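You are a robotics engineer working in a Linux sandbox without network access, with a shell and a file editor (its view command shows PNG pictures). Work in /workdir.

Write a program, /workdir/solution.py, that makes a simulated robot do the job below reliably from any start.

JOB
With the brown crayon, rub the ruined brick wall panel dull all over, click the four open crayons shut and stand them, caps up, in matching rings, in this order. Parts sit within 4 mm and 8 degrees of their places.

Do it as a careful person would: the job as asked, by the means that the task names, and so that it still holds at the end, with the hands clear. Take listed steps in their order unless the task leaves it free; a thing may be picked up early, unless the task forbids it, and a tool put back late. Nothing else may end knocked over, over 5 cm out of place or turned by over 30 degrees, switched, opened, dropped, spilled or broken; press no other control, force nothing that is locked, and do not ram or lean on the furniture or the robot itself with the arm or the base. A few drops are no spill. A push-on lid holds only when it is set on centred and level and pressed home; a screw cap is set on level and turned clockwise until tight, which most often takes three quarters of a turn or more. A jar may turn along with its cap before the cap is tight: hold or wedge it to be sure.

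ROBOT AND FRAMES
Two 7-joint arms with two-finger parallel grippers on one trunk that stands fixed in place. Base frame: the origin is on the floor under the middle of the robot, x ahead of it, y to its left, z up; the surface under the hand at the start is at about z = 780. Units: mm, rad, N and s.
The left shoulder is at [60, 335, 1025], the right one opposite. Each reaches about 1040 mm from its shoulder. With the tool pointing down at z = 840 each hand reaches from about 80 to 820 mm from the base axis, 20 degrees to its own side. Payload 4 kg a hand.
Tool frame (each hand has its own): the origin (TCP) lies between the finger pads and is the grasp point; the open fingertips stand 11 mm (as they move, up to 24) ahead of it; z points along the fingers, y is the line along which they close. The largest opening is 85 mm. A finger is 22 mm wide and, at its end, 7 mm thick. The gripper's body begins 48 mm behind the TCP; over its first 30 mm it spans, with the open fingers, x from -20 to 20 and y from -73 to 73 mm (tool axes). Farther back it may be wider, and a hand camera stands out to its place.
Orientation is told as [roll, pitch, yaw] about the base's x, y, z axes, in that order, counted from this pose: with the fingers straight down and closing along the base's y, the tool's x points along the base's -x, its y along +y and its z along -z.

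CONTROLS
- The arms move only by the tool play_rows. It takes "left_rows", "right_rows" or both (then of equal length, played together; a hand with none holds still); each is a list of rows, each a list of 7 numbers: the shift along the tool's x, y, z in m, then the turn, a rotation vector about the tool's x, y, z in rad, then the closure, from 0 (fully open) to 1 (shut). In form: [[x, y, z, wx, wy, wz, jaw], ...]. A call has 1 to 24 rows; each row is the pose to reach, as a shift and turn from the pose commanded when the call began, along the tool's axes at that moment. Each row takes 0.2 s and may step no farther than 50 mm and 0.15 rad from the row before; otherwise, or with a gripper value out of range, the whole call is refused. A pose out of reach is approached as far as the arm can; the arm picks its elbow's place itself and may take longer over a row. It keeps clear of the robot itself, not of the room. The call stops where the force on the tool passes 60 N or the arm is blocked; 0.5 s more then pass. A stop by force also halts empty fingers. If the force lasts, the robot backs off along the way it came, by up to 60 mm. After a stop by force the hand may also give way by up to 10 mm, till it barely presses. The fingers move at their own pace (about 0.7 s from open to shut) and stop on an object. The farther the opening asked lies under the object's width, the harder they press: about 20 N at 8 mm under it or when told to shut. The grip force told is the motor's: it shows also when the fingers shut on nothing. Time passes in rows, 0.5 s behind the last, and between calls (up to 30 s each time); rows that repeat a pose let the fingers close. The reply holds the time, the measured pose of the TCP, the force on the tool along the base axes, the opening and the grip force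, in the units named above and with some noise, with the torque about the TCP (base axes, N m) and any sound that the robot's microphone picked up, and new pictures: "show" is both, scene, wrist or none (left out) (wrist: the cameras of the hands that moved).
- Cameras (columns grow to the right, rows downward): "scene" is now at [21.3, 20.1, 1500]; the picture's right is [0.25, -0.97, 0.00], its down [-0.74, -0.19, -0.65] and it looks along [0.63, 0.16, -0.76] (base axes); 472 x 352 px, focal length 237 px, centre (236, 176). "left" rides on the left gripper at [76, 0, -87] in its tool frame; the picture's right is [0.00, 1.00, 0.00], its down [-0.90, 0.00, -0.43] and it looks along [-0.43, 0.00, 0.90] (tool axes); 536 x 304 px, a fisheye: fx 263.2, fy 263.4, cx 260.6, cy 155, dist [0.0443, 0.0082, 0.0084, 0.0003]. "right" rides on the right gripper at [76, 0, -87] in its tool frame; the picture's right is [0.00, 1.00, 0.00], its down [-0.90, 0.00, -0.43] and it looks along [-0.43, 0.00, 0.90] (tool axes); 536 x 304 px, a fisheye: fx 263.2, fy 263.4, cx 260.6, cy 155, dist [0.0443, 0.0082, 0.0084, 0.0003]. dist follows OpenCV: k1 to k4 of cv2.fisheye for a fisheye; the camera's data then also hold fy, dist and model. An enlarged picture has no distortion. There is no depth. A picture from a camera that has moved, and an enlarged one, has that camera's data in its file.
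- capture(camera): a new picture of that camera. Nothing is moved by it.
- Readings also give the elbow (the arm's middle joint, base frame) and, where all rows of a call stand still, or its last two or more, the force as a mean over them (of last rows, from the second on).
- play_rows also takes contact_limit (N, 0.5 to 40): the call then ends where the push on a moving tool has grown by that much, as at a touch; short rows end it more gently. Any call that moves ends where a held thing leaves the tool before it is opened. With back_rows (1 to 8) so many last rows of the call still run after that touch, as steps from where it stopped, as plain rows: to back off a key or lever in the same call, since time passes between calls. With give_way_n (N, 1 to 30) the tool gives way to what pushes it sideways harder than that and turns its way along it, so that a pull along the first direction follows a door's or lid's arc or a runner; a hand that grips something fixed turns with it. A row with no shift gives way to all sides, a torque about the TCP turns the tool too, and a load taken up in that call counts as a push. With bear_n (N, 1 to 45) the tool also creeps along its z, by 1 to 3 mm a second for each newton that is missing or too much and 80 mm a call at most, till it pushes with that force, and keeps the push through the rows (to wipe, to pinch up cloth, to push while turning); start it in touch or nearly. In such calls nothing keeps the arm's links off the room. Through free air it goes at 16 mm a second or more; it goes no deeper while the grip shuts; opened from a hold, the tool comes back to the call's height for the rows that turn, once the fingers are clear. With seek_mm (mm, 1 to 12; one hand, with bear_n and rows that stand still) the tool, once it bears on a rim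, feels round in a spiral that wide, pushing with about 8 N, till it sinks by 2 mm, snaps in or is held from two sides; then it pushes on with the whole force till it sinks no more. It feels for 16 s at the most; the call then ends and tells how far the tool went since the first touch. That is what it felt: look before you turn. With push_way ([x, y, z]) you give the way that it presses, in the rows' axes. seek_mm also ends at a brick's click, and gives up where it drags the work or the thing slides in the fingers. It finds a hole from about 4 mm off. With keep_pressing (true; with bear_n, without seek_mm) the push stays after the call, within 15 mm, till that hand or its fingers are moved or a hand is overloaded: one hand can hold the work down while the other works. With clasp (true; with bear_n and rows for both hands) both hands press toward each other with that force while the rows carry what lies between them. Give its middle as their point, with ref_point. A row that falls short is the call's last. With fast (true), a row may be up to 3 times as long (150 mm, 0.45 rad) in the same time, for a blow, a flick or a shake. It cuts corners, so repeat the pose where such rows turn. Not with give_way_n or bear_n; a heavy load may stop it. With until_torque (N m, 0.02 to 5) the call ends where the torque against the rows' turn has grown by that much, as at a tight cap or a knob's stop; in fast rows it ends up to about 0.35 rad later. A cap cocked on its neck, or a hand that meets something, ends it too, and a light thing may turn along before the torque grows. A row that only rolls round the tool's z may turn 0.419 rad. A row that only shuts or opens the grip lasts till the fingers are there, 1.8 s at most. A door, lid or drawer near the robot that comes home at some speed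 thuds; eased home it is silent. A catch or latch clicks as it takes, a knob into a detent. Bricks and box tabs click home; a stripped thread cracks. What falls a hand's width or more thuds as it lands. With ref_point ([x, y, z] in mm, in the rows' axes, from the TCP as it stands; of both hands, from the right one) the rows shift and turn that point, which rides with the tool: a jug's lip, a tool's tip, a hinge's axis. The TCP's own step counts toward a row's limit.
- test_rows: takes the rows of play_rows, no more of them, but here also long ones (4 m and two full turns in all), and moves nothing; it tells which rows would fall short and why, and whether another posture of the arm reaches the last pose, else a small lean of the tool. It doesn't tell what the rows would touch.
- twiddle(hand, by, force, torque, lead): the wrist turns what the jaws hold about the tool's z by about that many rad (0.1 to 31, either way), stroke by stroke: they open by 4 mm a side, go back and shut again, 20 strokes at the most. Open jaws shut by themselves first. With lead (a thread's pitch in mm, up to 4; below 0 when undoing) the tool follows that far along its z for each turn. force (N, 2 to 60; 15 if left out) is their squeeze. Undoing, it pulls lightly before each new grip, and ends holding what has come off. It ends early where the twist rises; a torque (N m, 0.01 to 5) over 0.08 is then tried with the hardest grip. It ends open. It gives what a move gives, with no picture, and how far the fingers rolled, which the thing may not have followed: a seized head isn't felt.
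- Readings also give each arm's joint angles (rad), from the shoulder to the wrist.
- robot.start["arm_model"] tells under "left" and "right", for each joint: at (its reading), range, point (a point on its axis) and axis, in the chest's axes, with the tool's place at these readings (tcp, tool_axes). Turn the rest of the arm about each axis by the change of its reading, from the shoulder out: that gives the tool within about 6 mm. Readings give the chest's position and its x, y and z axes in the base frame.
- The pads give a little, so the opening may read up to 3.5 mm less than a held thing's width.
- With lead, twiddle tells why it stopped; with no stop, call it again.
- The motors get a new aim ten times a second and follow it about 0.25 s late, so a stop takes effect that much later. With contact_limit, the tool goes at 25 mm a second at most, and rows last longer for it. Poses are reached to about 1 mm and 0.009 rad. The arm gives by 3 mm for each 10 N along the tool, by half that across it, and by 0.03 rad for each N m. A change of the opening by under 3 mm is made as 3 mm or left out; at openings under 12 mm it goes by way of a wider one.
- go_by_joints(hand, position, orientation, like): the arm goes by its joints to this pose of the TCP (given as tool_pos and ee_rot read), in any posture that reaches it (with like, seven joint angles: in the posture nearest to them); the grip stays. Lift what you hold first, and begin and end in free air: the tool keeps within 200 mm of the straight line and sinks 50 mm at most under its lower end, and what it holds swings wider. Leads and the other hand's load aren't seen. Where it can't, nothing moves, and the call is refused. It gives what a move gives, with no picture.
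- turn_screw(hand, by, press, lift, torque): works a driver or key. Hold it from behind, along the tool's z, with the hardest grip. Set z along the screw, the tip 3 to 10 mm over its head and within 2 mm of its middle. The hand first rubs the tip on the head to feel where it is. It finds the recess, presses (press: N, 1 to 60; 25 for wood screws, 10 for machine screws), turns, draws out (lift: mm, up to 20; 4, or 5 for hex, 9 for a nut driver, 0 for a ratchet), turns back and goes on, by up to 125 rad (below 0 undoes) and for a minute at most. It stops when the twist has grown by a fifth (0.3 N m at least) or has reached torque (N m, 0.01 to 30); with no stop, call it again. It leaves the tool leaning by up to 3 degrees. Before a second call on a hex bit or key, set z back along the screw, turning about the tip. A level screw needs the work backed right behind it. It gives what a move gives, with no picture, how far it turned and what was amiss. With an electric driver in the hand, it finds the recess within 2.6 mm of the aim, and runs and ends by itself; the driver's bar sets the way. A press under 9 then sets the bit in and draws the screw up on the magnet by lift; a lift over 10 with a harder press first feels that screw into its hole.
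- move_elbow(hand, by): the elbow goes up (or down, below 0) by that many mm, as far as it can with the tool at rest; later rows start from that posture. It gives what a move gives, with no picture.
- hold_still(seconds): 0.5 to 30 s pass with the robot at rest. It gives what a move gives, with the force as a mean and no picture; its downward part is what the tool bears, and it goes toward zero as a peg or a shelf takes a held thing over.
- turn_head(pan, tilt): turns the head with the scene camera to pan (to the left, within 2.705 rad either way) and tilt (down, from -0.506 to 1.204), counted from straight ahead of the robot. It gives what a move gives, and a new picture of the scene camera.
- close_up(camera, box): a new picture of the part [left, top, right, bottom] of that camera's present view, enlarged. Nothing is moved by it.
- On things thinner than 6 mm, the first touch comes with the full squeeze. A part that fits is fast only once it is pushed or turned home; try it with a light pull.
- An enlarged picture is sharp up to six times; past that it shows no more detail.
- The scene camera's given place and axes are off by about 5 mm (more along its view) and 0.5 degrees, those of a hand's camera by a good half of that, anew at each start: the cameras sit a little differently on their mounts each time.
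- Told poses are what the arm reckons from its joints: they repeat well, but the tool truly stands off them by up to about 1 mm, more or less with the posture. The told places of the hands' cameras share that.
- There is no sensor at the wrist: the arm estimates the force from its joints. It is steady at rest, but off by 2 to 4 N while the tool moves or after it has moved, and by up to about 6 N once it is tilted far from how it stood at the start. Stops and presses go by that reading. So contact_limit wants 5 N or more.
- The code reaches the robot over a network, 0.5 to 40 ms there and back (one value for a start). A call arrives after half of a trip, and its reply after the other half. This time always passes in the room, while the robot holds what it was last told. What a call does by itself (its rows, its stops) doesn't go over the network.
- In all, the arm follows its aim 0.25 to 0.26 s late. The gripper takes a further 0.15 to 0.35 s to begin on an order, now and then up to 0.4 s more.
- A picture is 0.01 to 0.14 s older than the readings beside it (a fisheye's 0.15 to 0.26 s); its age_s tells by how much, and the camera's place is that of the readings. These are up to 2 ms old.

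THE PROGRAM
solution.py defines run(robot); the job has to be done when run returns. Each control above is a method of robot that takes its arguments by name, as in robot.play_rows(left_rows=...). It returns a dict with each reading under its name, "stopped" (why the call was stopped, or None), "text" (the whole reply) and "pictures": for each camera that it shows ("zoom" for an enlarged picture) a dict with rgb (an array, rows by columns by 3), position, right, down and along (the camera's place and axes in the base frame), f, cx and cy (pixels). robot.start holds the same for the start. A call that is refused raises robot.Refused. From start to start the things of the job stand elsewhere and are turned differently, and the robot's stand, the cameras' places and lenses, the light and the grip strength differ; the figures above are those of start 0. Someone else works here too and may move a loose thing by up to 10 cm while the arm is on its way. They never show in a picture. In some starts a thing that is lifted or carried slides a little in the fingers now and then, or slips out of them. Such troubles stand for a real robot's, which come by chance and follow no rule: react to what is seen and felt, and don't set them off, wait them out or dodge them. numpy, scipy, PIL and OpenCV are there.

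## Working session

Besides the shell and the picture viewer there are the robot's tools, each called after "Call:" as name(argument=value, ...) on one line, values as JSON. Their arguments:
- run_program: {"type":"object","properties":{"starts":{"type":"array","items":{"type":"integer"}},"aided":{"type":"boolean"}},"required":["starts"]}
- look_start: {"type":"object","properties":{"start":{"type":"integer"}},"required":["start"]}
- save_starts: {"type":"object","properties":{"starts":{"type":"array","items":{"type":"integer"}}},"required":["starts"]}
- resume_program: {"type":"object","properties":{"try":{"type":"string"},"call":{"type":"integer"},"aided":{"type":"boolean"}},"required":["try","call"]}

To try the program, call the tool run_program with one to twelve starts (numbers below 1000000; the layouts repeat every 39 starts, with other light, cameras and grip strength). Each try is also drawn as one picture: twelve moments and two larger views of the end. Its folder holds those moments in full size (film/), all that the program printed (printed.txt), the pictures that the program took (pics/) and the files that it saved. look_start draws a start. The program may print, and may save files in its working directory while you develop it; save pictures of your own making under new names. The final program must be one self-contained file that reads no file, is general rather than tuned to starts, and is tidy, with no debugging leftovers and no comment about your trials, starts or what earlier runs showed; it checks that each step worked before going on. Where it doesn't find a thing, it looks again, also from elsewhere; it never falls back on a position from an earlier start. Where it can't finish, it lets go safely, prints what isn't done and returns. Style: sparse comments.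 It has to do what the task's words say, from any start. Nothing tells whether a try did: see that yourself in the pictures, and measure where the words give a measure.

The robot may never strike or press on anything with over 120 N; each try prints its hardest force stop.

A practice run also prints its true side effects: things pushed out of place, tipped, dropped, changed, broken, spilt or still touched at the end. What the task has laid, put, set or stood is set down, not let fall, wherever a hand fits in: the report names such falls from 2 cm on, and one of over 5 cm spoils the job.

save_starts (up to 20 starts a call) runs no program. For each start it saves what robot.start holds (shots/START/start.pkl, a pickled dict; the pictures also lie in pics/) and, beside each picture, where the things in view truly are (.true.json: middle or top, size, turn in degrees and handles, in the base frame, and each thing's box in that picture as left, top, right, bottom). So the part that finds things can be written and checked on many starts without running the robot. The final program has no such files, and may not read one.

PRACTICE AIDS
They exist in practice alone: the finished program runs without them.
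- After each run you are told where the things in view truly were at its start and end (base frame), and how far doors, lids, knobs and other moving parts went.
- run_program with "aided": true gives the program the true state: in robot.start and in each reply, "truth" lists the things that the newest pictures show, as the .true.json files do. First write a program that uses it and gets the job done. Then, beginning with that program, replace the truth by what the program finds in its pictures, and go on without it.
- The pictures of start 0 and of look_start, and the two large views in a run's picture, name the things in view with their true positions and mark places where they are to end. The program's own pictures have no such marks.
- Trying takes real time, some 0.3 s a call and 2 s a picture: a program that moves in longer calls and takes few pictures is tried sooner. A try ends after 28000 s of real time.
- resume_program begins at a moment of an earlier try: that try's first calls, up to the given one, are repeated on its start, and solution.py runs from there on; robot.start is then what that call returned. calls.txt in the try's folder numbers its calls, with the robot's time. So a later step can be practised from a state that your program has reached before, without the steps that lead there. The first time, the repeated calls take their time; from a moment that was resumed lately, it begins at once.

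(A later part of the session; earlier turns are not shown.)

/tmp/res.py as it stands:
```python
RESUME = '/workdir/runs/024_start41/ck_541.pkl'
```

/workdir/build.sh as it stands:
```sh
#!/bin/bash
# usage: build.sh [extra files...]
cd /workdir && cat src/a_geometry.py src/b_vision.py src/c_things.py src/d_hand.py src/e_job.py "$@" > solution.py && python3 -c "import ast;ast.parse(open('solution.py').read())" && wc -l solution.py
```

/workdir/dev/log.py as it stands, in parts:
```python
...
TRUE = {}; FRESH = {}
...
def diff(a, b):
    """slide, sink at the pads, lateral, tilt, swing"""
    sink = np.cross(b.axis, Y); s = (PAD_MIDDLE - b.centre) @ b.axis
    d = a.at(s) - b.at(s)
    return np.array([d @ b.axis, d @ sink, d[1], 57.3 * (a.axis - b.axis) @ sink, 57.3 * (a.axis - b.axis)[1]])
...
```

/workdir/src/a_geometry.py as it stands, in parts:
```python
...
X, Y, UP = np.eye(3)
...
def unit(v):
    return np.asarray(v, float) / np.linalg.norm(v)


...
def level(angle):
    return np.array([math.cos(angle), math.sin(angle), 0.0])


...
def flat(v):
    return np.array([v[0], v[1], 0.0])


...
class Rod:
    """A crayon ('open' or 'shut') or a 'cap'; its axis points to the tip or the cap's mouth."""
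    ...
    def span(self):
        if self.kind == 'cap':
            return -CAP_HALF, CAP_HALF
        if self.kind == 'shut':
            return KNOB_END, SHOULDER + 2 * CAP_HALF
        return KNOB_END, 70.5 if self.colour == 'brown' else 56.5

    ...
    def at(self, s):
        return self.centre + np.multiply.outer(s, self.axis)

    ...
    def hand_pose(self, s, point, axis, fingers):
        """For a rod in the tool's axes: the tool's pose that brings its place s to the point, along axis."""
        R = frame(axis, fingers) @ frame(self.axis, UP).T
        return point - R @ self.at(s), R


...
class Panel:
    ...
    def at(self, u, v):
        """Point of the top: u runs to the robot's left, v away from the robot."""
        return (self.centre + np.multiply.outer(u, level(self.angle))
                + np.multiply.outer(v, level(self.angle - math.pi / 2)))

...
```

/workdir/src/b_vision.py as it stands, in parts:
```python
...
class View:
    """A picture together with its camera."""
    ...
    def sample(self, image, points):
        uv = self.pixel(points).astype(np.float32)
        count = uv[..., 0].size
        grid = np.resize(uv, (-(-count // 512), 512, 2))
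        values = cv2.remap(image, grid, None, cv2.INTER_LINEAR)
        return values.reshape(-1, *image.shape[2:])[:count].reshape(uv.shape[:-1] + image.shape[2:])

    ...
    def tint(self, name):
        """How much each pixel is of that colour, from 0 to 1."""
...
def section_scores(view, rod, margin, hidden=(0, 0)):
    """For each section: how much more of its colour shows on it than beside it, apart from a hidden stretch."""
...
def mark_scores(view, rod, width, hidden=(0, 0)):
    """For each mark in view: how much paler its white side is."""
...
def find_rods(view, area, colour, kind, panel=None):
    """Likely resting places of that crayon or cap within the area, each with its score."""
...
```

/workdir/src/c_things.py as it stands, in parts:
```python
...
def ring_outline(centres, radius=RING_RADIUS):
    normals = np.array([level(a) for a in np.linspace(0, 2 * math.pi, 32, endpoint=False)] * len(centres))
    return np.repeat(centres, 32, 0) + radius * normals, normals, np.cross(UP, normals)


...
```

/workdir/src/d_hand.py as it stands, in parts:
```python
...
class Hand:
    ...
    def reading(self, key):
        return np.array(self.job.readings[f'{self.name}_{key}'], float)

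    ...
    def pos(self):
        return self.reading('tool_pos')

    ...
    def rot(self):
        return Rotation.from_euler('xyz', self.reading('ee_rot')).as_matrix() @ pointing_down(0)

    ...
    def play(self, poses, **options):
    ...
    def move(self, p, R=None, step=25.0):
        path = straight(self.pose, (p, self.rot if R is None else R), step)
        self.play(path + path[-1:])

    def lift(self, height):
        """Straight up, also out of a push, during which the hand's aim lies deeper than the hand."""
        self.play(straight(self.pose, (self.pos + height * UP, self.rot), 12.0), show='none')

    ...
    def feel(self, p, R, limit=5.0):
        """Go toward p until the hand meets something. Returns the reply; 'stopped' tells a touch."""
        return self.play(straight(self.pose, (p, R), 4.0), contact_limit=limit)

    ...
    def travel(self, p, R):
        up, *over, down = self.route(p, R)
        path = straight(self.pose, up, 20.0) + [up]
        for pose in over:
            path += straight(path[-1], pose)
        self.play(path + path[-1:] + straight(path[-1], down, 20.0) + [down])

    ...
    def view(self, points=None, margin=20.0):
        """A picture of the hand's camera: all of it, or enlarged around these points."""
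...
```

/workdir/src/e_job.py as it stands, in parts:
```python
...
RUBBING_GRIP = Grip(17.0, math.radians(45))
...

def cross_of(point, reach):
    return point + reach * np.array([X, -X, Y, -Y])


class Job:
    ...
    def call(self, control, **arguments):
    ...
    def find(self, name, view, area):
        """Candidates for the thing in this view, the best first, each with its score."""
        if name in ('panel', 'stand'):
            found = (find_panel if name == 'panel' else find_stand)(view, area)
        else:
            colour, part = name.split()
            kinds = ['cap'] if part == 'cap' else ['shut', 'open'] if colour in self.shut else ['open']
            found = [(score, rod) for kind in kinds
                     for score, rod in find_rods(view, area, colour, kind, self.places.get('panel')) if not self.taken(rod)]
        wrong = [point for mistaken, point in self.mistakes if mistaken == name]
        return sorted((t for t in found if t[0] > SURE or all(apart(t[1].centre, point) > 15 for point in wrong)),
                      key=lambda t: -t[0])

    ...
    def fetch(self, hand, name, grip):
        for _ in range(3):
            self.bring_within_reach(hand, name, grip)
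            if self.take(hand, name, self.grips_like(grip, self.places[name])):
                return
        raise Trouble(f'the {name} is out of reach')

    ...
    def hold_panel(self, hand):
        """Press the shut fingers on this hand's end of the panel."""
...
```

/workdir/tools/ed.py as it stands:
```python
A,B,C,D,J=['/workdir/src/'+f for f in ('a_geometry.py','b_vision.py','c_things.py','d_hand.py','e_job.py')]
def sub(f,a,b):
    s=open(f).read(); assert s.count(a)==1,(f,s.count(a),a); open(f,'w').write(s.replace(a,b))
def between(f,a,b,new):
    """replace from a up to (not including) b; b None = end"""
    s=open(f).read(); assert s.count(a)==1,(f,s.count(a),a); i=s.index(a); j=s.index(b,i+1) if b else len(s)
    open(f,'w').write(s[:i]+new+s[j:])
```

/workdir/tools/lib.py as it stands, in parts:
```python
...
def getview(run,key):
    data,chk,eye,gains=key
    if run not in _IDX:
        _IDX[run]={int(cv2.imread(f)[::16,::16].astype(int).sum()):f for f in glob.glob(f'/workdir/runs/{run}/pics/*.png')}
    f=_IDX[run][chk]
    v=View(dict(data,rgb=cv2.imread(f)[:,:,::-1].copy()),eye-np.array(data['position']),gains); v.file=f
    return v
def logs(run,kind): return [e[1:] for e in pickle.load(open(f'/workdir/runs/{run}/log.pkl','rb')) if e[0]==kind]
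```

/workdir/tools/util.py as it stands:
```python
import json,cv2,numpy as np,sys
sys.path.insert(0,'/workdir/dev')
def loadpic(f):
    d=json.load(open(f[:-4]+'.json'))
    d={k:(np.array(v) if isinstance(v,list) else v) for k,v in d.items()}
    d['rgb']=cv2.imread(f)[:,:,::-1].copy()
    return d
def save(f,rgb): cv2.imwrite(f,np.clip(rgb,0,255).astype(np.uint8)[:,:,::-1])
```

```bash
cd /workdir && ls runs | tail -12 && cat tools/lib.py tools/res.sh && grep -n "green" runs/026_start52/printed.txt | cut -c1-220 | sed -n 1,60p
```

```text
024_start41
024_start45
024_start46
025_start41
026_start48
026_start50
026_start52
026_start54
026_start57
026_start59
026_start61
026_start63
import sys,pickle,time,glob
sys.path[:0]=['/workdir/tools','/workdir/dev']
exec(''.join(open('/workdir/src/'+f).read() for f in ('a_geometry.py','b_vision.py','c_things.py')))
from util import loadpic, save
np.set_printoptions(precision=2,suppress=True,linewidth=170)
def held_logs(run):
    out=[]
    for e in pickle.load(open(f'/workdir/runs/{run}/log.pkl','rb')):
        if e[0]!='held': continue
        _,h,p,R,vs,search,T=e
        views=[]
        for data,eye,gl,gr in vs:
            v=View(data,eye-np.array(data['position']),1.0); views.append(v)
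        out.append((Rod(**h),p,R,views,search,T))
    return out
def true_rod(rod,T):
    n=rod.name.replace(' cap',' crayon cap'); t=T.get(n)
    if not t: return None
    k=T.get(rod.colour+' crayon twist knob')
    ax=np.array(k['axis'],float) if k and rod.kind!='cap' else rod.axis
    return replace(rod,centre=np.array(t['centre'],float),axis=unit(ax))
def draw(view,pts,img,col,sc=1):
    for u,v in view.pixel(pts): cv2.circle(img,(int(round((u+.5)*sc-.5)),int(round((v+.5)*sc-.5))),1,col,-1)
_IDX={}
def getview(run,key):
    data,chk,eye,gains=key
    if run not in _IDX:
        _IDX[run]={int(cv2.imread(f)[::16,::16].astype(int).sum()):f for f in glob.glob(f'/workdir/runs/{run}/pics/*.png')}
    f=_IDX[run][chk]
    v=View(dict(data,rgb=cv2.imread(f)[:,:,::-1].copy()),eye-np.array(data['position']),gains); v.file=f
    return v
def logs(run,kind): return [e[1:] for e in pickle.load(open(f'/workdir/runs/{run}/log.pkl','rb')) if e[0]==kind]
#!/bin/bash
# usage: res.sh run call [extra]
echo "RESUME = '/workdir/runs/$1/ck_$2.pkl'" > /tmp/res.py; r=$1; shift; shift
/workdir/build.sh dev/log.py /tmp/res.py "$@"
6:[20 35s] note green crayon open [552.5 115.6 793.5] -90 err [-2.5  0.5  0.5] axerr [-0.5  0.   0. ]
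8:[24 35s] note green cap cap [568.8  -9.5 793.5] -90 err [-3.8  0.5  0.5] tilt 90/90 yaw 90.0
130:[383 771s] == cap green
133:[390 778s] look right green cap True sc 0.97 [564.8 -10.5 793.5] -89 err [-0.5 -0.2  0.5] tilt 90/90 yaw 90.0
135:[397 788s] took right green cap roll 0.0 gap 14.4 22.0 [ 0.6 -0.  17.9] [-10.   0.   0.] q [ 0.5  0.9 -0.2  1.2  0.2  1.1  0.9]
137:[400 793s]    held green cap n1 sc 0.94 prior-true [ 0.9 -0.6 -0.9  0.2 -0. ] fit-true [ 2.4 -0.8 -0.3  0.3  0. ] 
139:[411 810s] look right green cap True sc 0.96 [ 372.4 -129.4  787.5] -179 err [ 0.6  0.6 -0.5] tilt 90/90 yaw 0.0
141:[418 820s] took right green cap roll 0.0 gap 14.4 21.4 [ 8.6 -0.  17.5] [10.  0.  0.] q [ 0.1  0.6 -0.6  2.   0.5  0.7  2.1]
142:[425 834s] look left green crayon True sc 0.89 [550.7 118.  793.5] -90 err [-3.  -0.8  0.5] axerr [ 0.  -0.5  0. ]
144:[432 845s] took left green crayon roll 0.0 gap 14.4 21.8 [-7.7 -0.  17.7] [10. -0. -0.] q [ 0.5  0.7  0.1  1.5 -0.1  0.9  1.2]
145:[436 852s]    held green crayon n1 sc 0.97 prior-true [-2.5 -0.5 -0.8 -0.  -0.1] fit-true [-1.3 -0.6  0.   0.8 -0.4] 
146:[437 852s]    held green cap n1 sc 0.91 prior-true [ 0.4  0.6  0.1  0.1 -0. ] fit-true [-1.9  1.2  0.2  0.7 -0. ] 
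147:[443 857s]    held green crayon n2 sc 0.66 prior-true [-1.1 -0.7  0.2  1.  -0.5] fit-true [ 1.7 -0.2  0.1  0.2 -0.5] 
148:[443 857s]    held green cap n2 sc 0.61 prior-true [-1.5  0.7  0.3  0.1 -0. ] fit-true [ 1.5  1.1 -0.  -1.3  0.2] 
149:[448 863s]    held green crayon n2 sc 0.66 prior-true [ 1.7 -0.2  0.1  0.2 -0.5] fit-true [ 2.4 -0.   0.1 -0.3 -0.5] 
150:[448 863s]    held green cap n2 sc 0.59 prior-true [ 1.8  0.9 -0.4 -1.2  0.4] fit-true [ 3.   0.9 -0.1 -0.9  0.1] 
157:[461 887s]    held green crayon n1 sc 0.98 prior-true [ 3.7  0.9  0.6 -0.3 -0.8] fit-true [-2.5  3.1 -0.5  2.8 -0.5] 
187:[550 1026s] == stand_up green
188:[556 1036s] look left green crayon False sc 0.66 [382.1 184.5 787.5] -136 err [-1.   1.7 -1.7] axerr [80.9  0.6 80.7]
189:[561 1049s] look left green crayon False sc 0.60 [381.3 181.5 787.5] 46 err [-0.2 -0.2 -0.9] axerr [-0.2 -0.5 -0.2]
190:[566 1060s] look left green crayon False sc 0.65 [382.7 184.6 787.5] -137 err [-1.3  1.3 -2. ] axerr [81.   2.5 80.5]
191:[571 1070s] look left green crayon True sc 0.50 [380.5 181.3 787.5] -134 err [-0.8 -0.5 -1.5] axerr [-80.6   3.6 -80.9]
193:[578 1080s] took left green crayon roll 0.0 gap 14.4 21.9 [ 3.4  0.  29. ] [-7.1 -0.  -7.1] q [ 1.6  0.8  0.6  2.2  0.6  0.6 -2.4]
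194:Trouble: the green crayon has lost its cap.
197:[583 1086s]    held green crayon n1 sc 0.72 prior-true [26.4  0.2  0.2 -0.2 -1.3] fit-true [29.6  2.3  0.4 -2.  -2.1] 
200:[591 1110s] == cap green
201:Trouble: the green cap is not to be seen.
203:[649 1257s] == cap green
```

```bash
cd /workdir && ls runs/026_start52 | head -40; ls runs/026_start52/pics | awk -F_ '$1>=545 && $1<=575' | tr '\n' ' '; cat tools/bear.py; python3 tools/bear.py runs/026_start50 runs/026_start52 2>&1 | cut -c1-260 | head -30
```

```text
calls.txt
ck_143.pkl
ck_230.pkl
ck_293.pkl
ck_32.pkl
ck_383.pkl
ck_467.pkl
ck_550.pkl
ck_591.pkl
ck_649.pkl
film
film.png
log.pkl
pics
printed.txt
solution.py
549_zoom.json 549_zoom.png 563_zoom.json 563_zoom.png 575_zoom.json 575_zoom.png import sys,re,numpy as np
for run in sys.argv[1:]:
    t=open(f'/workdir/runs/{run}/printed.txt').read()
    print('==',run,'grip',re.findall(r'took .*? gap \S+ (\S+)',t)[:1], 'stick', re.findall(r'held brown crayon n1.*\] (\S+)\n',t)[:10])
    for l in re.findall(r'  bear (.*)',t):
        z=[float(a.split('/')[0]) for a in l.split()]; z=[a for a in z if a>822]
        if len(z)>1: print(f'{z[0]:.1f}',' '.join(f'{-10*d:3.0f}' for d in np.diff(z)),'  F',''.join(a.split('/')[1][-1] for a in l.split()[-len(z):]))
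Traceback (most recent call last):
  File "/workdir/tools/bear.py", line 3, in <module>
    t=open(f'/workdir/runs/{run}/printed.txt').read()
      ~~~~^^^^^^^^^^^^^^^^^^^^^^^^^^^^^^^^^^^^
FileNotFoundError: [Errno 2] No such file or directory: '/workdir/runs/runs/026_start50/printed.txt'
```

```bash
cd /workdir && cat > tools/t52.py <<'EOF'
exec(open('/workdir/tools/lib.py').read())
run='026_start52'
ims=[]
for key,area,colour,kind,panel,T,n in logs(run,'find'):
    if 550<=n<=572 and colour=='green':
        v=getview(run,key)
        r=sorted(find_rods(v,area,colour,kind,None),key=lambda t:-t[0])
        s,rod=r[0]
        print(n,kind,f'{s:.2f}',rod.centre,rod.axis,[(t,round(float(x),2)) for t,x in section_scores(v,rod,1.0)],np.round(mark_scores(v,rod,1.5),2), v.file)
        if kind=='shut':
            im=np.uint8(np.clip(v.rgb,0,1)*255)[:,:,::-1].copy()
            ims.append(im)
            ims.append(cv2.cvtColor(np.uint8(v.tint('green')*255),cv2.COLOR_GRAY2BGR))
print([i.shape for i in ims])
h=min(i.shape[0] for i in ims)
ims=[cv2.resize(i,(420,420)) for i in ims]
cv2.imwrite('/tmp/m.png',np.vstack([np.hstack(ims[0::2]),np.hstack(ims[1::2])]))
EOF
python3 tools/t52.py
```

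```text
556 shut 0.42 [382.   182.75 787.5 ] [0.71 0.7  0.  ] [('green', 0.53), ('white', 0.82), ('green', 0.85)] [-0.07 -1.    1.    0.86] /workdir/runs/026_start52/pics/611_zoom.png
556 open 0.66 [382.13 184.54 787.5 ] [-0.72 -0.7   0.  ] [('green', 0.96), ('white', 0.72), ('green', 0.72)] [0.21 0.09 1.   1.  ] /workdir/runs/026_start52/pics/611_zoom.png
561 open 0.60 [381.29 181.55 787.5 ] [0.7  0.71 0.  ] [('green', 0.91), ('white', 0.84), ('green', 0.07)] [1.   1.   1.   0.34] /workdir/runs/026_start52/pics/616_zoom.png
566 open 0.65 [382.68 184.59 787.5 ] [-0.73 -0.69  0.  ] [('green', 0.99), ('white', 0.75), ('green', 0.66)] [0.03 0.58 1.   1.  ] /workdir/runs/026_start52/pics/621_zoom.png
571 open 0.50 [380.45 181.26 787.5 ] [-0.7  -0.71  0.  ] [('green', 1.0), ('white', 0.86), ('green', -0.0)] [0.26 0.14 1.   1.  ] /workdir/runs/026_start52/pics/626_zoom.png
[(536, 536, 3), (536, 536, 3)]
```

View /tmp/m.png

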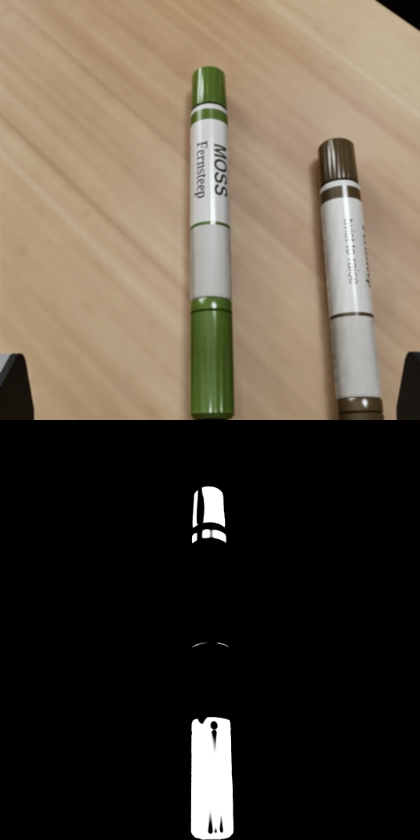

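```bash
cd /workdir && cp -r src bak/src_0440 && python3 - <<'EOF'
exec(open('/workdir/tools/ed.py').read())
sub(J,'''def cross_of(point, reach):
    return point + reach * np.array([X, -X, Y, -Y])
''','''def circle(point, radius):
    return ring_outline([point], radius)[0]
''')
s=open(J).read().replace('cross_of(','circle('); open(J,'w').write(s)
sub(J,'''            kinds = ['cap'] if part == 'cap' else ['shut', 'open'] if colour in self.shut else ['open']
            found = [(score, rod) for kind in kinds
''','''            odds = {'cap': 1.0} if part == 'cap' else {'shut': 1.0, 'open': 0.72} if colour in self.shut else {'open': 1.0}
            found = [(score * odds[kind], rod) for kind in odds
''')
EOF
python3 tools/bear.py 026_start48 026_start50 026_start52 026_start54 026_start57 026_start59 026_start61 026_start63 2>&1 | cut -c1-200
```

```text
== 026_start48 grip ['29.2'] stick ['28.0', '25.3', '22.8', '22.7', '22.7', '22.6', '22.4', '22.3', '22.3', '22.3']
855.3   1   6   3  14  -0  -0   9  -0   9  11   F 22443433432
849.5   3   4   8   5   4   6   1  -1   1   1   F 33343222355
846.2  -1  -0  -1   3  -3   1  -2   4  -1   1   F 33333234222
850.7   3  -4   3  -0   2   1  -2   1   1   2   F 45644464464
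849.7  -2   5  -0  -0   1  -1   3  -1  -1   1   F 54445355445
848.7  -4   1  -0   2  -1   2   1  -2   1   1   F 55343745424
== 026_start50 grip ['40.9'] stick ['28.0', '28.0', '26.8', '21.0', '10.1', '10.1', '7.1', '0.1', '0.1']
854.8  -4   2   2  -2   3   3   1   3   1   1   F 54434454544
852.3   7   3   1   4   4  11   2   2  12   1   F 35435124454
846.6  15   3  19  11   8   4   5  17   7   8   F 34425454542
839.1  -0   1   1   3  -0  11  12   1   3  -0   F 52446336445
833.7   4  12  13  -2   1  -0  20  10  14  14   F 53455444645
== 026_start52 grip ['21.9'] stick ['28.0', '28.0', '27.6', '27.6', '27.4', '27.4', '27.3', '27.3', '27.3', '27.3']
856.0  -0   5   2  -1   1   3   1  -2   1  -1   F 54354142434
854.8  -2   4  -1  -3  -0   4  -0  -0  -0   2   F 44554526346
854.3  -2   1  -3   4   2  -2  -0   5   1  -1   F 64433442453
856.3  -3  -0   2  -0   2   2   3   3  -0   3   F 43235445645
854.8  -2  -1   3  -0   1  -2   2   2  -2  -0   F 43445545564
854.1  -5  -1   7  -3   3   1  -2  -2   4  -1   F 64443433223
== 026_start54 grip ['35.1'] stick ['28.0', '27.8', '27.7', '27.5', '27.5', '27.5', '27.5', '27.4', '27.4', '27.4']
854.3   3  -1   3  -1   1  -0  -0  -0   1  -0   F 35445456754
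853.6  -1   1  -0  -1   3  -2   3  -1   2  -0   F 54412446458
853.2   1  -3  -0   2   1  -3   3  -1  -1  -1   F 66544433633
855.4  -5   3   1  -0   4   3  -0   1   3   3   F 45445544555
853.8  -1   6  -0   2   3   1   1   1  -0  -0   F 56444354545
852.0  -4   4  -1  -1  -2   4  -2   5  -4   5   F 45545445464
== 026_start57 grip ['33.6'] stick ['28.0', '28.0', '26.1', '23.8', '23.6', '23.6', '23.1', '22.4', '21.2', '21.2']
855.3   6   2  -1  11   5   3   3   1   8   4   F 63344545357
849.7   7   1   3   1   3   5   1  -4   3  -0   F 33556446233
847.5  -1   1  -2   1   3  -1  -1  -1   5  -2   F 55563475643
850.6   1  -0   1   3   2   1   3   3   1   5   F 45455555565
848.1  -0   2   2   3   1   2  -1  -0   1   1   F 64445343555
846.9  -0   4   1   3   2   6   3  -2   1   5   F 54444444455
== 026_start59 grip ['28.0'] stick ['28.0', '26.9', '25.4', '25.2', '25.2', '24.1', '24.1', '24.0', '24.0', '24.0']
855.4  -2   4  -1   2   1   1  -0   2   6  -2   F 42355254024
854.0  -1  -1   3  -1   3   6   6  -0  -0  -1   F 55452233344
852.3  -0   2  -1   1   1  -2  -2   2   2  -1   F 35234433453
852.1  -1   2   1  -0   1   2  -2   3   3   4   F 44434654535
850.8  -0  -0   1  -2  -0   2  -1   1  -0  -0   F 56456454564
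850.7  -1  -1   1  -2   1   1   1   1  -3   1   F 42554342424
== 026_start61 grip ['31.1'] stick ['28.0', '27.6', '27.3', '27.2', '27.2', '25.9', '25.9', '25.9', '25.9', '25.9']
854.5   1   2   1  -2   1  -0   6   7  -0   1   F 23443333355
852.6  -0  -0  -0   1   3   1  -2   1   1  -0   F 13144423344
851.8  -2  -1   1   1   1  -1   1   2   3  -1   F 53125334564
853.7   1   2   1   5   4   3   6   5  -0   4   F 54555555543
850.2  -0  -1   2   1   1   1   2  -1   1  -0   F 55544445456
849.4  -1  -1  -1   2  -0   1   3  -1  -2   3   F 54443455434
== 026_start63 grip ['22.0'] stick ['28.0', '28.0', '27.9', '27.5', '27.5', '27.5', '27.4', '27.4', '27.4', '27.4']
854.0   6   5   4   3   3   8  13   2  10   8   F 54544435332
846.8  12  -0   6  -1   5  -1   1   5  -0  -1   F 36452324621
843.4   1   3   4   6   1   5  -1   2   1   7   F 44242434543
854.0   5   4  -2  12  -1   3   1   5  -1   4   F 44444565436
850.8   1  -2   1  -0   2  -0  -2   1   1  -1   F 57544524444
850.5  -1   2  -1   1   2  -4   1   3  -2   2   F 54443533546
```

```bash
cd /workdir && cat > dev/exp_wax.py <<'EOF'


def tweak(job):
    hand, holder = job.right, job.left
    def pose(u, v, skew, lift=0.0):
        panel = job.places['panel']
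        fingers = level(panel.angle - math.pi / 2 - hand.side * skew)
        return hand.held.hand_pose(hand.held.span[1], panel.at(u, v) + lift * UP, -UP, fingers)
    job.fetch(hand, 'brown crayon', RUBBING_GRIP)
    job.hold_panel(holder)
    skew = 0.3
    lanes = job.lanes(hand, skew)
    hand.travel(*pose(*lanes[0][0], skew, 28))
    def stick():
        job.call('capture', camera='left')
        return TRUE['brown crayon stick']['now'] if FRESH['brown crayon stick'] == job.ncall else -1
    k = 0
    for rnd in range(3):
      for force, per in ((2.0, 8), (3.0, 8), (4.5, 8), (4.5, 4), (3.0, 4), (4.5, 12)):
        s0 = stick()
        hand.move(*pose(*lanes[k % 66][0], skew, 6))
        hand.feel(*pose(*lanes[k % 66][0], skew, -24))
        zs = [hand.pos[2]]; fs = []
        for c in range(4):
            height = hand.pos[2]
            path = []
            for lane in (lanes[k % 66], lanes[(k + 1) % 66]):
                lane = np.array(lane); t = np.linspace(0, 7, per)
                path += [pose(np.interp(x, range(8), lane[:, 0]), np.interp(x, range(8), lane[:, 1]), skew) for x in t]
            hand.play([(flat(p) + height * UP, R) for p, R in path], bear_n=force, push_way=[float(v) for v in hand.rot.T @ -UP])
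            zs.append(hand.pos[2]); fs.append(hand.reading('ft_force')); k += 2
        hand.lift(20)
        s1 = stick()
        print('EXP', job.ncall, 'lane', k, 'F', force, 'per', per, 'stick', s0, s1, 'dz', np.diff(zs), 'Fz', np.array(fs)[:, 2], 'Fxy', np.hypot(*np.array(fs).T[:2]))
        if 0 <= s1 < 4: raise SystemExit
    raise SystemExit
EOF
tools/res.sh 026_start50 32 dev/exp_wax.py
```

```text
1700 solution.py
```

Call:
resume_program(try="026_start50", call=32, aided=true)

```text
start 50: the program ran to its end; ended at 430 s after 196 calls; force stops 0; side effects: brick panel is still touched; crayon brown is still touched; picture: runs/027_start50/film.png
truly, at the start (base frame, mm): brown crayon middle [530.0, -153.0, 794.0], turned -128.0 degrees; ruined brick wall panel middle [664.0, -95.0, 790.0], turned -104.0 degrees; crayon stand middle [660.0, 145.0, 810.0], turned -90.0 degrees; red crayon middle [555.0, 115.0, 794.0], turned 0.0 degrees; green crayon middle [500.0, 115.0, 794.0], turned 0.0 degrees; yellow crayon middle [775.0, -220.0, 794.0], turned 0.0 degrees; red crayon cap middle [630.0, 40.0, 794.0], turned 90.0 degrees; brown crayon cap middle [630.0, -240.0, 806.0], turned -90.0 degrees; green crayon cap middle [515.0, -10.0, 794.0], turned 90.0 degrees; yellow crayon cap middle [700.0, -210.0, 794.0], turned 90.0 degrees; green crayon twist knob middle [500.0, 167.0, 794.0], turned to 630.0 degrees (shut 0.0, open 1260.0); green crayon stick middle [500.0, 76.0, 794.0], slid to 14.0 (shut 0.0, open 28.0); red crayon twist knob middle [555.0, 167.0, 794.0], turned to 630.0 degrees (shut 0.0, open 1260.0); red crayon stick middle [555.0, 76.0, 794.0], slid to 14.0 (shut 0.0, open 28.0); glazed brick panel middle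 [525.0, 280.0, 782.0], turned -85.0 degrees; brown crayon twist knob middle [497.0, -194.0, 794.0], turned to 1260.0 degrees (shut 0.0, open 1260.0)
truly, at the end (base frame, mm): brown crayon middle [614.0, -150.0, 859.0], turned 3.0 degrees; ruined brick wall panel middle [664.0, -96.0, 790.0], turned -104.0 degrees; crayon stand middle [660.0, 145.0, 810.0], turned -90.0 degrees; red crayon middle [555.0, 115.0, 794.0], turned 0.0 degrees; green crayon middle [500.0, 115.0, 794.0], turned 0.0 degrees; yellow crayon middle [775.0, -220.0, 794.0], turned 0.0 degrees; red crayon cap middle [630.0, 40.0, 794.0], turned 89.0 degrees; brown crayon cap middle [630.0, -240.0, 806.0], turned -90.0 degrees; green crayon cap middle [515.0, -10.0, 794.0], turned 89.0 degrees; yellow crayon cap middle [700.0, -210.0, 794.0], turned 89.0 degrees; brown crayon stick middle [613.0, -150.0, 830.0], slid to 3.9 (shut 0.0, open 28.0); glass craft mat middle [645.0, -50.0, 783.0], turned -90.0 degrees; brown crayon twist knob middle [614.0, -150.0, 911.0], turned to 175.8 degrees (shut 0.0, open 1260.0); practice brick panel middle [778.0, -30.0, 788.0], turned -93.0 degrees; weathered brick panel middle [765.0, 110.0, 788.0], turned -86.0 degrees; red crayon stick middle [555.0, 76.0, 794.0], slid to 14.0 (shut 0.0, open 28.0)
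truly, parts that move: green crayon twist knob turns from 0 (shut) to 1260 (open) degrees: 630 at the start, 630 to 630 on the way, 630 at the end; green crayon stick slides from 0 (shut) to 28 (open) mm: 14 at the start, 14 to 14 on the way, 14 at the end; red crayon twist knob turns from 0 (shut) to 1260 (open) degrees: 630 at the start, 630 to 630 on the way, 630 at the end; red crayon stick slides from 0 (shut) to 28 (open) mm: 14 at the start, 14 to 14 on the way, 14 at the end; brown crayon twist knob turns from 0 (shut) to 1260 (open) degrees: 1260 at the start, 175.8 to 1260 on the way, 175.8 at the end; brown crayon stick slides from 0 (shut) to 28 (open) mm: 28 at the start, 3.9 to 28 on the way, 3.9 at the end; yellow crayon twist knob turns from 0 (shut) to 1260 (open) degrees: 630 at the start, 630 to 630 on the way, 630 at the end; yellow crayon stick slides from 0 (shut) to 28 (open) mm: 14 at the start, 14 to 14 on the way, 14 at the end
.2  0.3  6.2] z 837.8 F [ 1.2 -3.1  1.3] [ 1.4 -3.6  1.3] 
EXP 138 lane 48 F 4.5 per 12 stick 10.1 8.7 dz [-0.9 -0.3 -0.3  0.2] Fz [5.3 6.3 4.3 3.7] Fxy [2.1 3.  1.1 1.9]
[141 256s]   feel right True short [ 0.7 -0.   4.6] z 836.2 F [ 1.3 -3.8  3. ] [ 0.8 -4.1  2.2] 
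EXP 147 lane 56 F 2.0 per 8 stick 8.7 8.5 dz [ 0.6  0.1 -0.3  0.6] Fz [1.8 1.7 2.1 1.2] Fxy [2.4 3.8 3.3 2.7]
[150 275s]   feel right True short [-0.4  0.   4.5] z 836.1 F [ 2.2 -3.   1.4] [ 1.4 -4.   2.2] 
EXP 156 lane 64 F 3.0 per 8 stick 8.5 8.4 dz [ 0.1 -0.2  0.3 -0.1] Fz [0.9 4.1 3.4 2.9] Fxy [4.2 3.8 2.1 3.1]
[159 294s]   feel right True short [-0.5 -0.4  4.4] z 836.0 F [ 0.9 -2.6  1.2] [ 0.6 -3.4  1.8] 
EXP 165 lane 72 F 4.5 per 8 stick 8.4 8.2 dz [ 0.3 -0.3  0.   0.1] Fz [4.4 4.2 4.2 2.8] Fxy [2.1 1.9 3.2 2. ]
[168 313s]   feel right True short [ 0.1 -0.2  4.4] z 836.0 F [ 1.  -3.2  2.9] [ 1.1 -2.7  0.5] 
EXP 174 lane 80 F 4.5 per 4 stick 8.2 7.2 dz [-0.1  0.   0.1 -0.7] Fz [3.1 1.4 4.  4.6] Fxy [3.8 2.9 3.2 2.8]
[177 326s]   feel right True short [0.5 0.8 3.3] z 834.9 F [ 1.3 -3.3  1.2] [ 0.8 -1.8  0.7] 
EXP 183 lane 88 F 3.0 per 4 stick 7.2 4.6 dz [ 0.4 -0.4 -0.1 -2. ] Fz [1.8 2.2 2.1 1.4] Fxy [3.1 1.5 3.6 3.6]
[186 338s]   feel right False short [ 0.7 -0.3  0.8] z 832.4 F [ 1.1 -3.9  1.7] [ 2.3 -3.3  3.7] 
EXP 192 lane 96 F 4.5 per 12 stick 4.6 4.6 dz [ 0.2 -0.1  0.   0. ] Fz [4.4 2.9 3.8 4.4] Fxy [2.9 2.5 2.2 1.6]
[195 364s]   feel right False short [-0.1  0.1  0.8] z 832.4 F [ 1.7 -3.1  1. ] [ 1.2 -4.   3.8] 
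EXP 201 lane 104 F 2.0 per 8 stick 4.6 4.6 dz [ 1.  -1.   0.8 -0.3] Fz [1.1 2.5 1.5 1.5] Fxy [2.7 3.2 3.5 3.3]
[204 383s]   feel right False short [0.3 0.7 0.7] z 832.3 F [ 1.8 -3.2  1.6] [ 1.8 -2.5  3.3] 
EXP 210 lane 112 F 3.0 per 8 stick 4.6 4.6 dz [ 0.1 -0.1  0.3 -0.1] Fz [4.9 3.  4.2 3.9] Fxy [2.7 3.  2.5 2.1]
[213 402s]   feel right False short [-0.2  0.2  0.8] z 832.4 F [ 2.5 -4.1  2.2] [ 0.1 -1.5  4.2] 
EXP 219 lane 120 F 4.5 per 8 stick 4.6 4.6 dz [0.  0.  0.2 0. ] Fz [4.3 5.2 5.9 4.1] Fxy [0.9 2.6 0.9 3.4]
[222 420s]   feel right False short [0.1 0.3 0.5] z 832.1 F [ 0.5 -4.8  0.8] [ 1.1 -3.9  4.8] 
EXP 228 lane 128 F 4.5 per 4 stick 4.6 3.9 dz [-0.2 -0.1  0.1 -0.2] Fz [4.6 4.1 2.6 3.7] Fxy [2.5 2.  4.1 3.4]
Traceback (most recent call last):
  File "solution.py", line 1658, in run
    tweak(JOB)
    ~~~~~^^^^^
  File "solution.py", line 1699, in tweak
    if 0 <= s1 < 4: raise SystemExit
                    ^^^^^^^^^^^^^^^^
SystemExit
[228 430s] END [] set() set()
```

```bash
cd /workdir; grep -E "EXP|feel right" runs/027_start50/printed.txt | cut -c1-170 | head -20; grep -E "took|held" runs/027_start50/printed.txt | cut -c1-200
```

```text
[47 89s]   feel right True short [-0.3 -0.   8.1] z 810.1 F [ 0.2 -0.4 -0.5] [ 0.  -0.8  0.9] 
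[56 102s]   feel right True short [-0.1  0.4 15. ] z 804.6 F [ 0.2  0.4 -0.4] [1.7 0.  1.5] 
[70 120s]   feel right True short [ 0.2 -0.2  7.5] z 804.4 F [ 4.4  3.2 -1.9] [ 3.   3.  -0.2] 
[87 150s]   feel right True short [ 0.1  0.4 24.1] z 855.7 F [ 0.9 -2.4  2.9] [ 1.4 -3.3  0.9] 
EXP 93 lane 8 F 2.0 per 8 stick 28.0 27.9 dz [ 0.5 -0.5  0.4 -0.4] Fz [1.8 2.2 1.6 2. ] Fxy [3.9 2.9 2.5 3.2]
[96 169s]   feel right True short [ 0.1  0.  24.2] z 855.8 F [ 0.5 -2.5  1.1] [ 1.5 -2.4  3.1] 
EXP 102 lane 16 F 3.0 per 8 stick 27.9 26.7 dz [-0.1 -0.6 -0.2 -0.3] Fz [3.1 2.8 3.2 3.5] Fxy [3.3 2.2 2.3 3.2]
[105 188s]   feel right True short [-0.2  1.1 22.9] z 854.5 F [ 0.3 -3.2  2.3] [ 0.5 -3.9  1.5] 
EXP 111 lane 24 F 4.5 per 8 stick 26.7 23.9 dz [-0.4 -1.  -1.2 -0.4] Fz [5.  3.9 4.3 4.5] Fxy [2.5 1.2 3.3 3. ]
[114 206s]   feel right True short [ 0.3  0.6 19.8] z 851.4 F [ 0.6 -3.6  0.5] [ 0.7 -3.2  2.3] 
EXP 120 lane 32 F 4.5 per 4 stick 23.9 14.2 dz [-2.2 -2.8 -2.3 -1.9] Fz [3.7 2.8 3.5 3.4] Fxy [2.2 4.6 4.  1.8]
[123 218s]   feel right True short [-0.3  1.  10.4] z 842.0 F [ 1.1 -2.4  1.5] [ 0.5 -3.8  2.5] 
EXP 129 lane 40 F 3.0 per 4 stick 14.2 10.1 dz [-1.3 -0.7 -0.5 -1.7] Fz [1.4 2.6 1.2 3.8] Fxy [3.1 2.3 3.2 2.6]
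[132 231s]   feel right True short [-0.2  0.3  6.2] z 837.8 F [ 1.2 -3.1  1.3] [ 1.4 -3.6  1.3] 
EXP 138 lane 48 F 4.5 per 12 stick 10.1 8.7 dz [-0.9 -0.3 -0.3  0.2] Fz [5.3 6.3 4.3 3.7] Fxy [2.1 3.  1.1 1.9]
[141 256s]   feel right True short [ 0.7 -0.   4.6] z 836.2 F [ 1.3 -3.8  3. ] [ 0.8 -4.1  2.2] 
EXP 147 lane 56 F 2.0 per 8 stick 8.7 8.5 dz [ 0.6  0.1 -0.3  0.6] Fz [1.8 1.7 2.1 1.2] Fxy [2.4 3.8 3.3 2.7]
[150 275s]   feel right True short [-0.4  0.   4.5] z 836.1 F [ 2.2 -3.   1.4] [ 1.4 -4.   2.2] 
EXP 156 lane 64 F 3.0 per 8 stick 8.5 8.4 dz [ 0.1 -0.2  0.3 -0.1] Fz [0.9 4.1 3.4 2.9] Fxy [4.2 3.8 2.1 3.1]
[159 294s]   feel right True short [-0.5 -0.4  4.4] z 836.0 F [ 0.9 -2.6  1.2] [ 0.6 -3.4  1.8] 
[50 92s] took right brown crayon roll 0.0 gap 14.1 40.8 [-0.1  0.  17.3] [10.  0.  0.] q [ 0.4  0.7  0.1  1.6 -0.1  0.9  0.6]
[54 99s]    held brown crayon n1 sc 0.94 prior-true [ 0.5  0.3 -0.4 -0.3  0.2] fit-true [ 1.9 -1.2 -0.5  0.3  0.3] 28.0
[73 124s] took right brown crayon roll 0.0 gap 14.4 41.2 [-18.1  -0.    6.8] [ 7.1 -0.   7.1] q [ 0.   1.  -0.6  1.4  0.1  1.5  2.5]
```

```bash
cd /workdir && cat tools/pv3.py; cat dev/util.py | head -30; ls runs/027_start50/pics | grep left.png | tr '\n' ' '; grep -E "stays" runs/027_start50/printed.txt
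```

```text
exec(open('/workdir/tools/lib.py').read())
import re,os
rows=[]
for run in sys.argv[1:]:
    t=open(f'/workdir/runs/{run}/printed.txt').read()
    st=re.findall(r'stays \w+ \[\s*(\S+)\s+(\S+)\s+\S+\s*\] (\S+)',t)[-1]
    P=Panel(np.array([float(st[0]),float(st[1]),793.]),math.radians(float(st[2])))
    u,v=np.meshgrid(np.arange(78,-78,-0.65),np.arange(60,-60,-0.65))
    row=[]
    for side in ('left','right'):
        ims=[]
        for f in sorted(glob.glob(f'/workdir/runs/{run}/pics/*_{side}.png')):
            V=View(loadpic(f))
            if V.eye[2]<950 and apart(V.eye,P.centre)<230 and V.sees(P.centre):
                ims.append(np.log(cv2.GaussianBlur(V.sample(V.rgb,P.at(u,v)),(0,0),0.8)+0.03))
        ims=(ims+[ims[-1]]*4)[:4]
        for a,b in zip(ims,ims[1:]):
            d=b-a; d=d-cv2.GaussianBlur(d,(0,0),40)
            im=np.uint8(np.clip(128+d*700,0,255)).copy(); im[:,:2]=0; im[:2]=0; row.append(im)
    cv2.putText(row[0],run[4:],(2,12),0,0.45,(255,255,0),1)
    rows.append(np.hstack(row))
cv2.imwrite('/tmp/pv.png',np.vstack(rows)[:,:,::-1])
105_left.png 108_left.png 118_left.png 119_left.png 128_left.png 129_left.png 139_left.png 140_left.png 149_left.png 150_left.png 159_left.png 160_left.png 170_left.png 171_left.png 180_left.png 181_left.png 190_left.png 191_left.png 200_left.png 201_left.png 210_left.png 211_left.png 220_left.png 221_left.png 230_left.png 231_left.png 240_left.png 241_left.png 250_left.png 251_left.png 259_left.png 260_left.png 269_left.png [83 143s] stays True [665.4 -92.6 793. ] 76.4 err [1.4 2.4]cat: dev/util.py: No such file or directory
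```

```bash
cd /workdir && cat > tools/pv4.py <<'EOF'
exec(open('/workdir/tools/lib.py').read())
import re,os
run,side=sys.argv[1:3]; ids=sys.argv[3:]
t=open(f'/workdir/runs/{run}/printed.txt').read()
st=re.findall(r'stays \w+ \[\s*(\S+)\s+(\S+)\s+\S+\s*\] (\S+)',t)[-1]
P=Panel(np.array([float(st[0]),float(st[1]),793.]),math.radians(float(st[2])))
u,v=np.meshgrid(np.arange(20,-78,-0.3),np.arange(60,-60,-0.3)) if side=='left' else np.meshgrid(np.arange(78,-20,-0.3),np.arange(60,-60,-0.3))
ims=[]
for i in ids:
    V=View(loadpic(f'/workdir/runs/{run}/pics/{int(i):03d}_{side}.png')); ims.append(V.sample(V.rgb,P.at(u,v)))
L=[np.log(cv2.GaussianBlur(i,(0,0),1.5)+0.03) for i in ims]
top=[np.uint8(np.clip(i*1.3,0,1)*255) for i in ims[1:]]
bot=[np.uint8(np.clip(128+((b-L[0])-np.median(b-L[0]))*500,0,255)) for b in L[1:]]
cv2.imwrite('/tmp/pv.png',np.vstack([np.hstack(top),np.hstack(bot)])[:,:,::-1])
EOF
python3 tools/pv4.py 027_start50 left 108 118 128 139 149 159
```

```text
(no output)
```

View /tmp/pv.png

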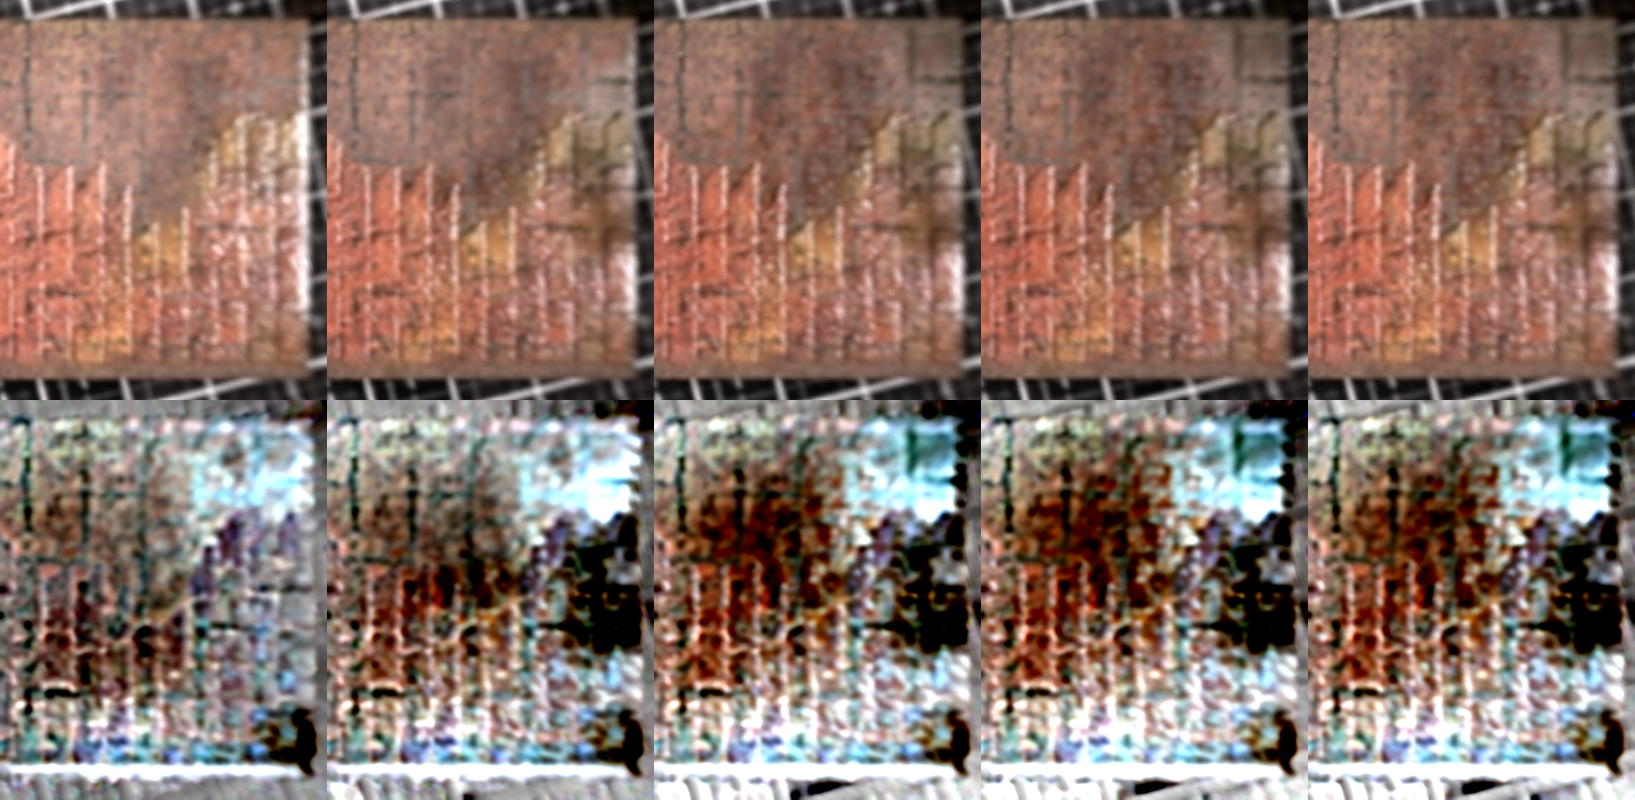

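```bash
cd /workdir && sed -n 80,90p runs/027_start50/calls.txt | cut -c1-150; cat > dev/exp_wax2.py <<'EOF'


def tweak(job):
    hand, holder = job.right, job.left
    job.ncall = 85
    hand.held = Rod('brown', 'open', np.array([-18.1, 0, 6.8]), unit([1, 0, 1])); hand.jaw = holder.jaw = 1.0
    job.places['panel'] = panel = Panel(np.array([665.4, -92.6, 793.]), math.radians(76.4))
    def pose(u, v, skew=0.3, lift=0.0):
        fingers = level(panel.angle - math.pi / 2 - hand.side * skew)
        return hand.held.hand_pose(hand.held.span[1], panel.at(u, v) + lift * UP, -UP, fingers)
    def shot():
        hand.move(*pose(-110, -40, lift=70)); hand.move(hand.pos)
        v = holder.view(panel.at(np.array([-73, -73, 5, 5]), np.array([-55, 55, -55, 55])), 4)
        print('EXP shot', job.ncall, TRUE['brown crayon stick']['now'])
    shot()
    plan = [(-36, 1.5, 20), (-21, 2.0, 20), (-6, 2.5, 20), (9, 3.0, 20), (24, 4.5, 20), (39, 3.0, 10)]
    for rnd in range(2):
      for v, force, n in plan:
        us = np.linspace(-68, 4, n)
        vs = v + math.tan(0.3) * (us - us.mean())
        hand.move(*pose(us[0], vs[0], lift=6))
        hand.feel(*pose(us[0], vs[0], lift=-10))
        height = hand.pos[2]
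        path = [pose(*a) for a in zip(us, vs)]
        hand.play([(flat(p) + height * UP, R) for p, R in path[:1] * 4 + path], bear_n=force, push_way=[float(v) for v in hand.rot.T @ -UP])
        print('EXP', force, height, hand.pos[2], hand.reading('ft_force'))
        hand.lift(10)
      shot()
    raise SystemExit
EOF
tools/res.sh 026_start50 32 dev/exp_wax2.py
```

```text
80 140.2 s play_rows
81 141.9 s play_rows
82 143.4 s play_rows
83 143.4 s capture
84 148.2 s play_rows
85 148.2 s capture
86 149.2 s play_rows
87 150.5 s play_rows
88 154.2 s play_rows
89 157.9 s play_rows
90 161.6 s play_rows
1693 solution.py
```

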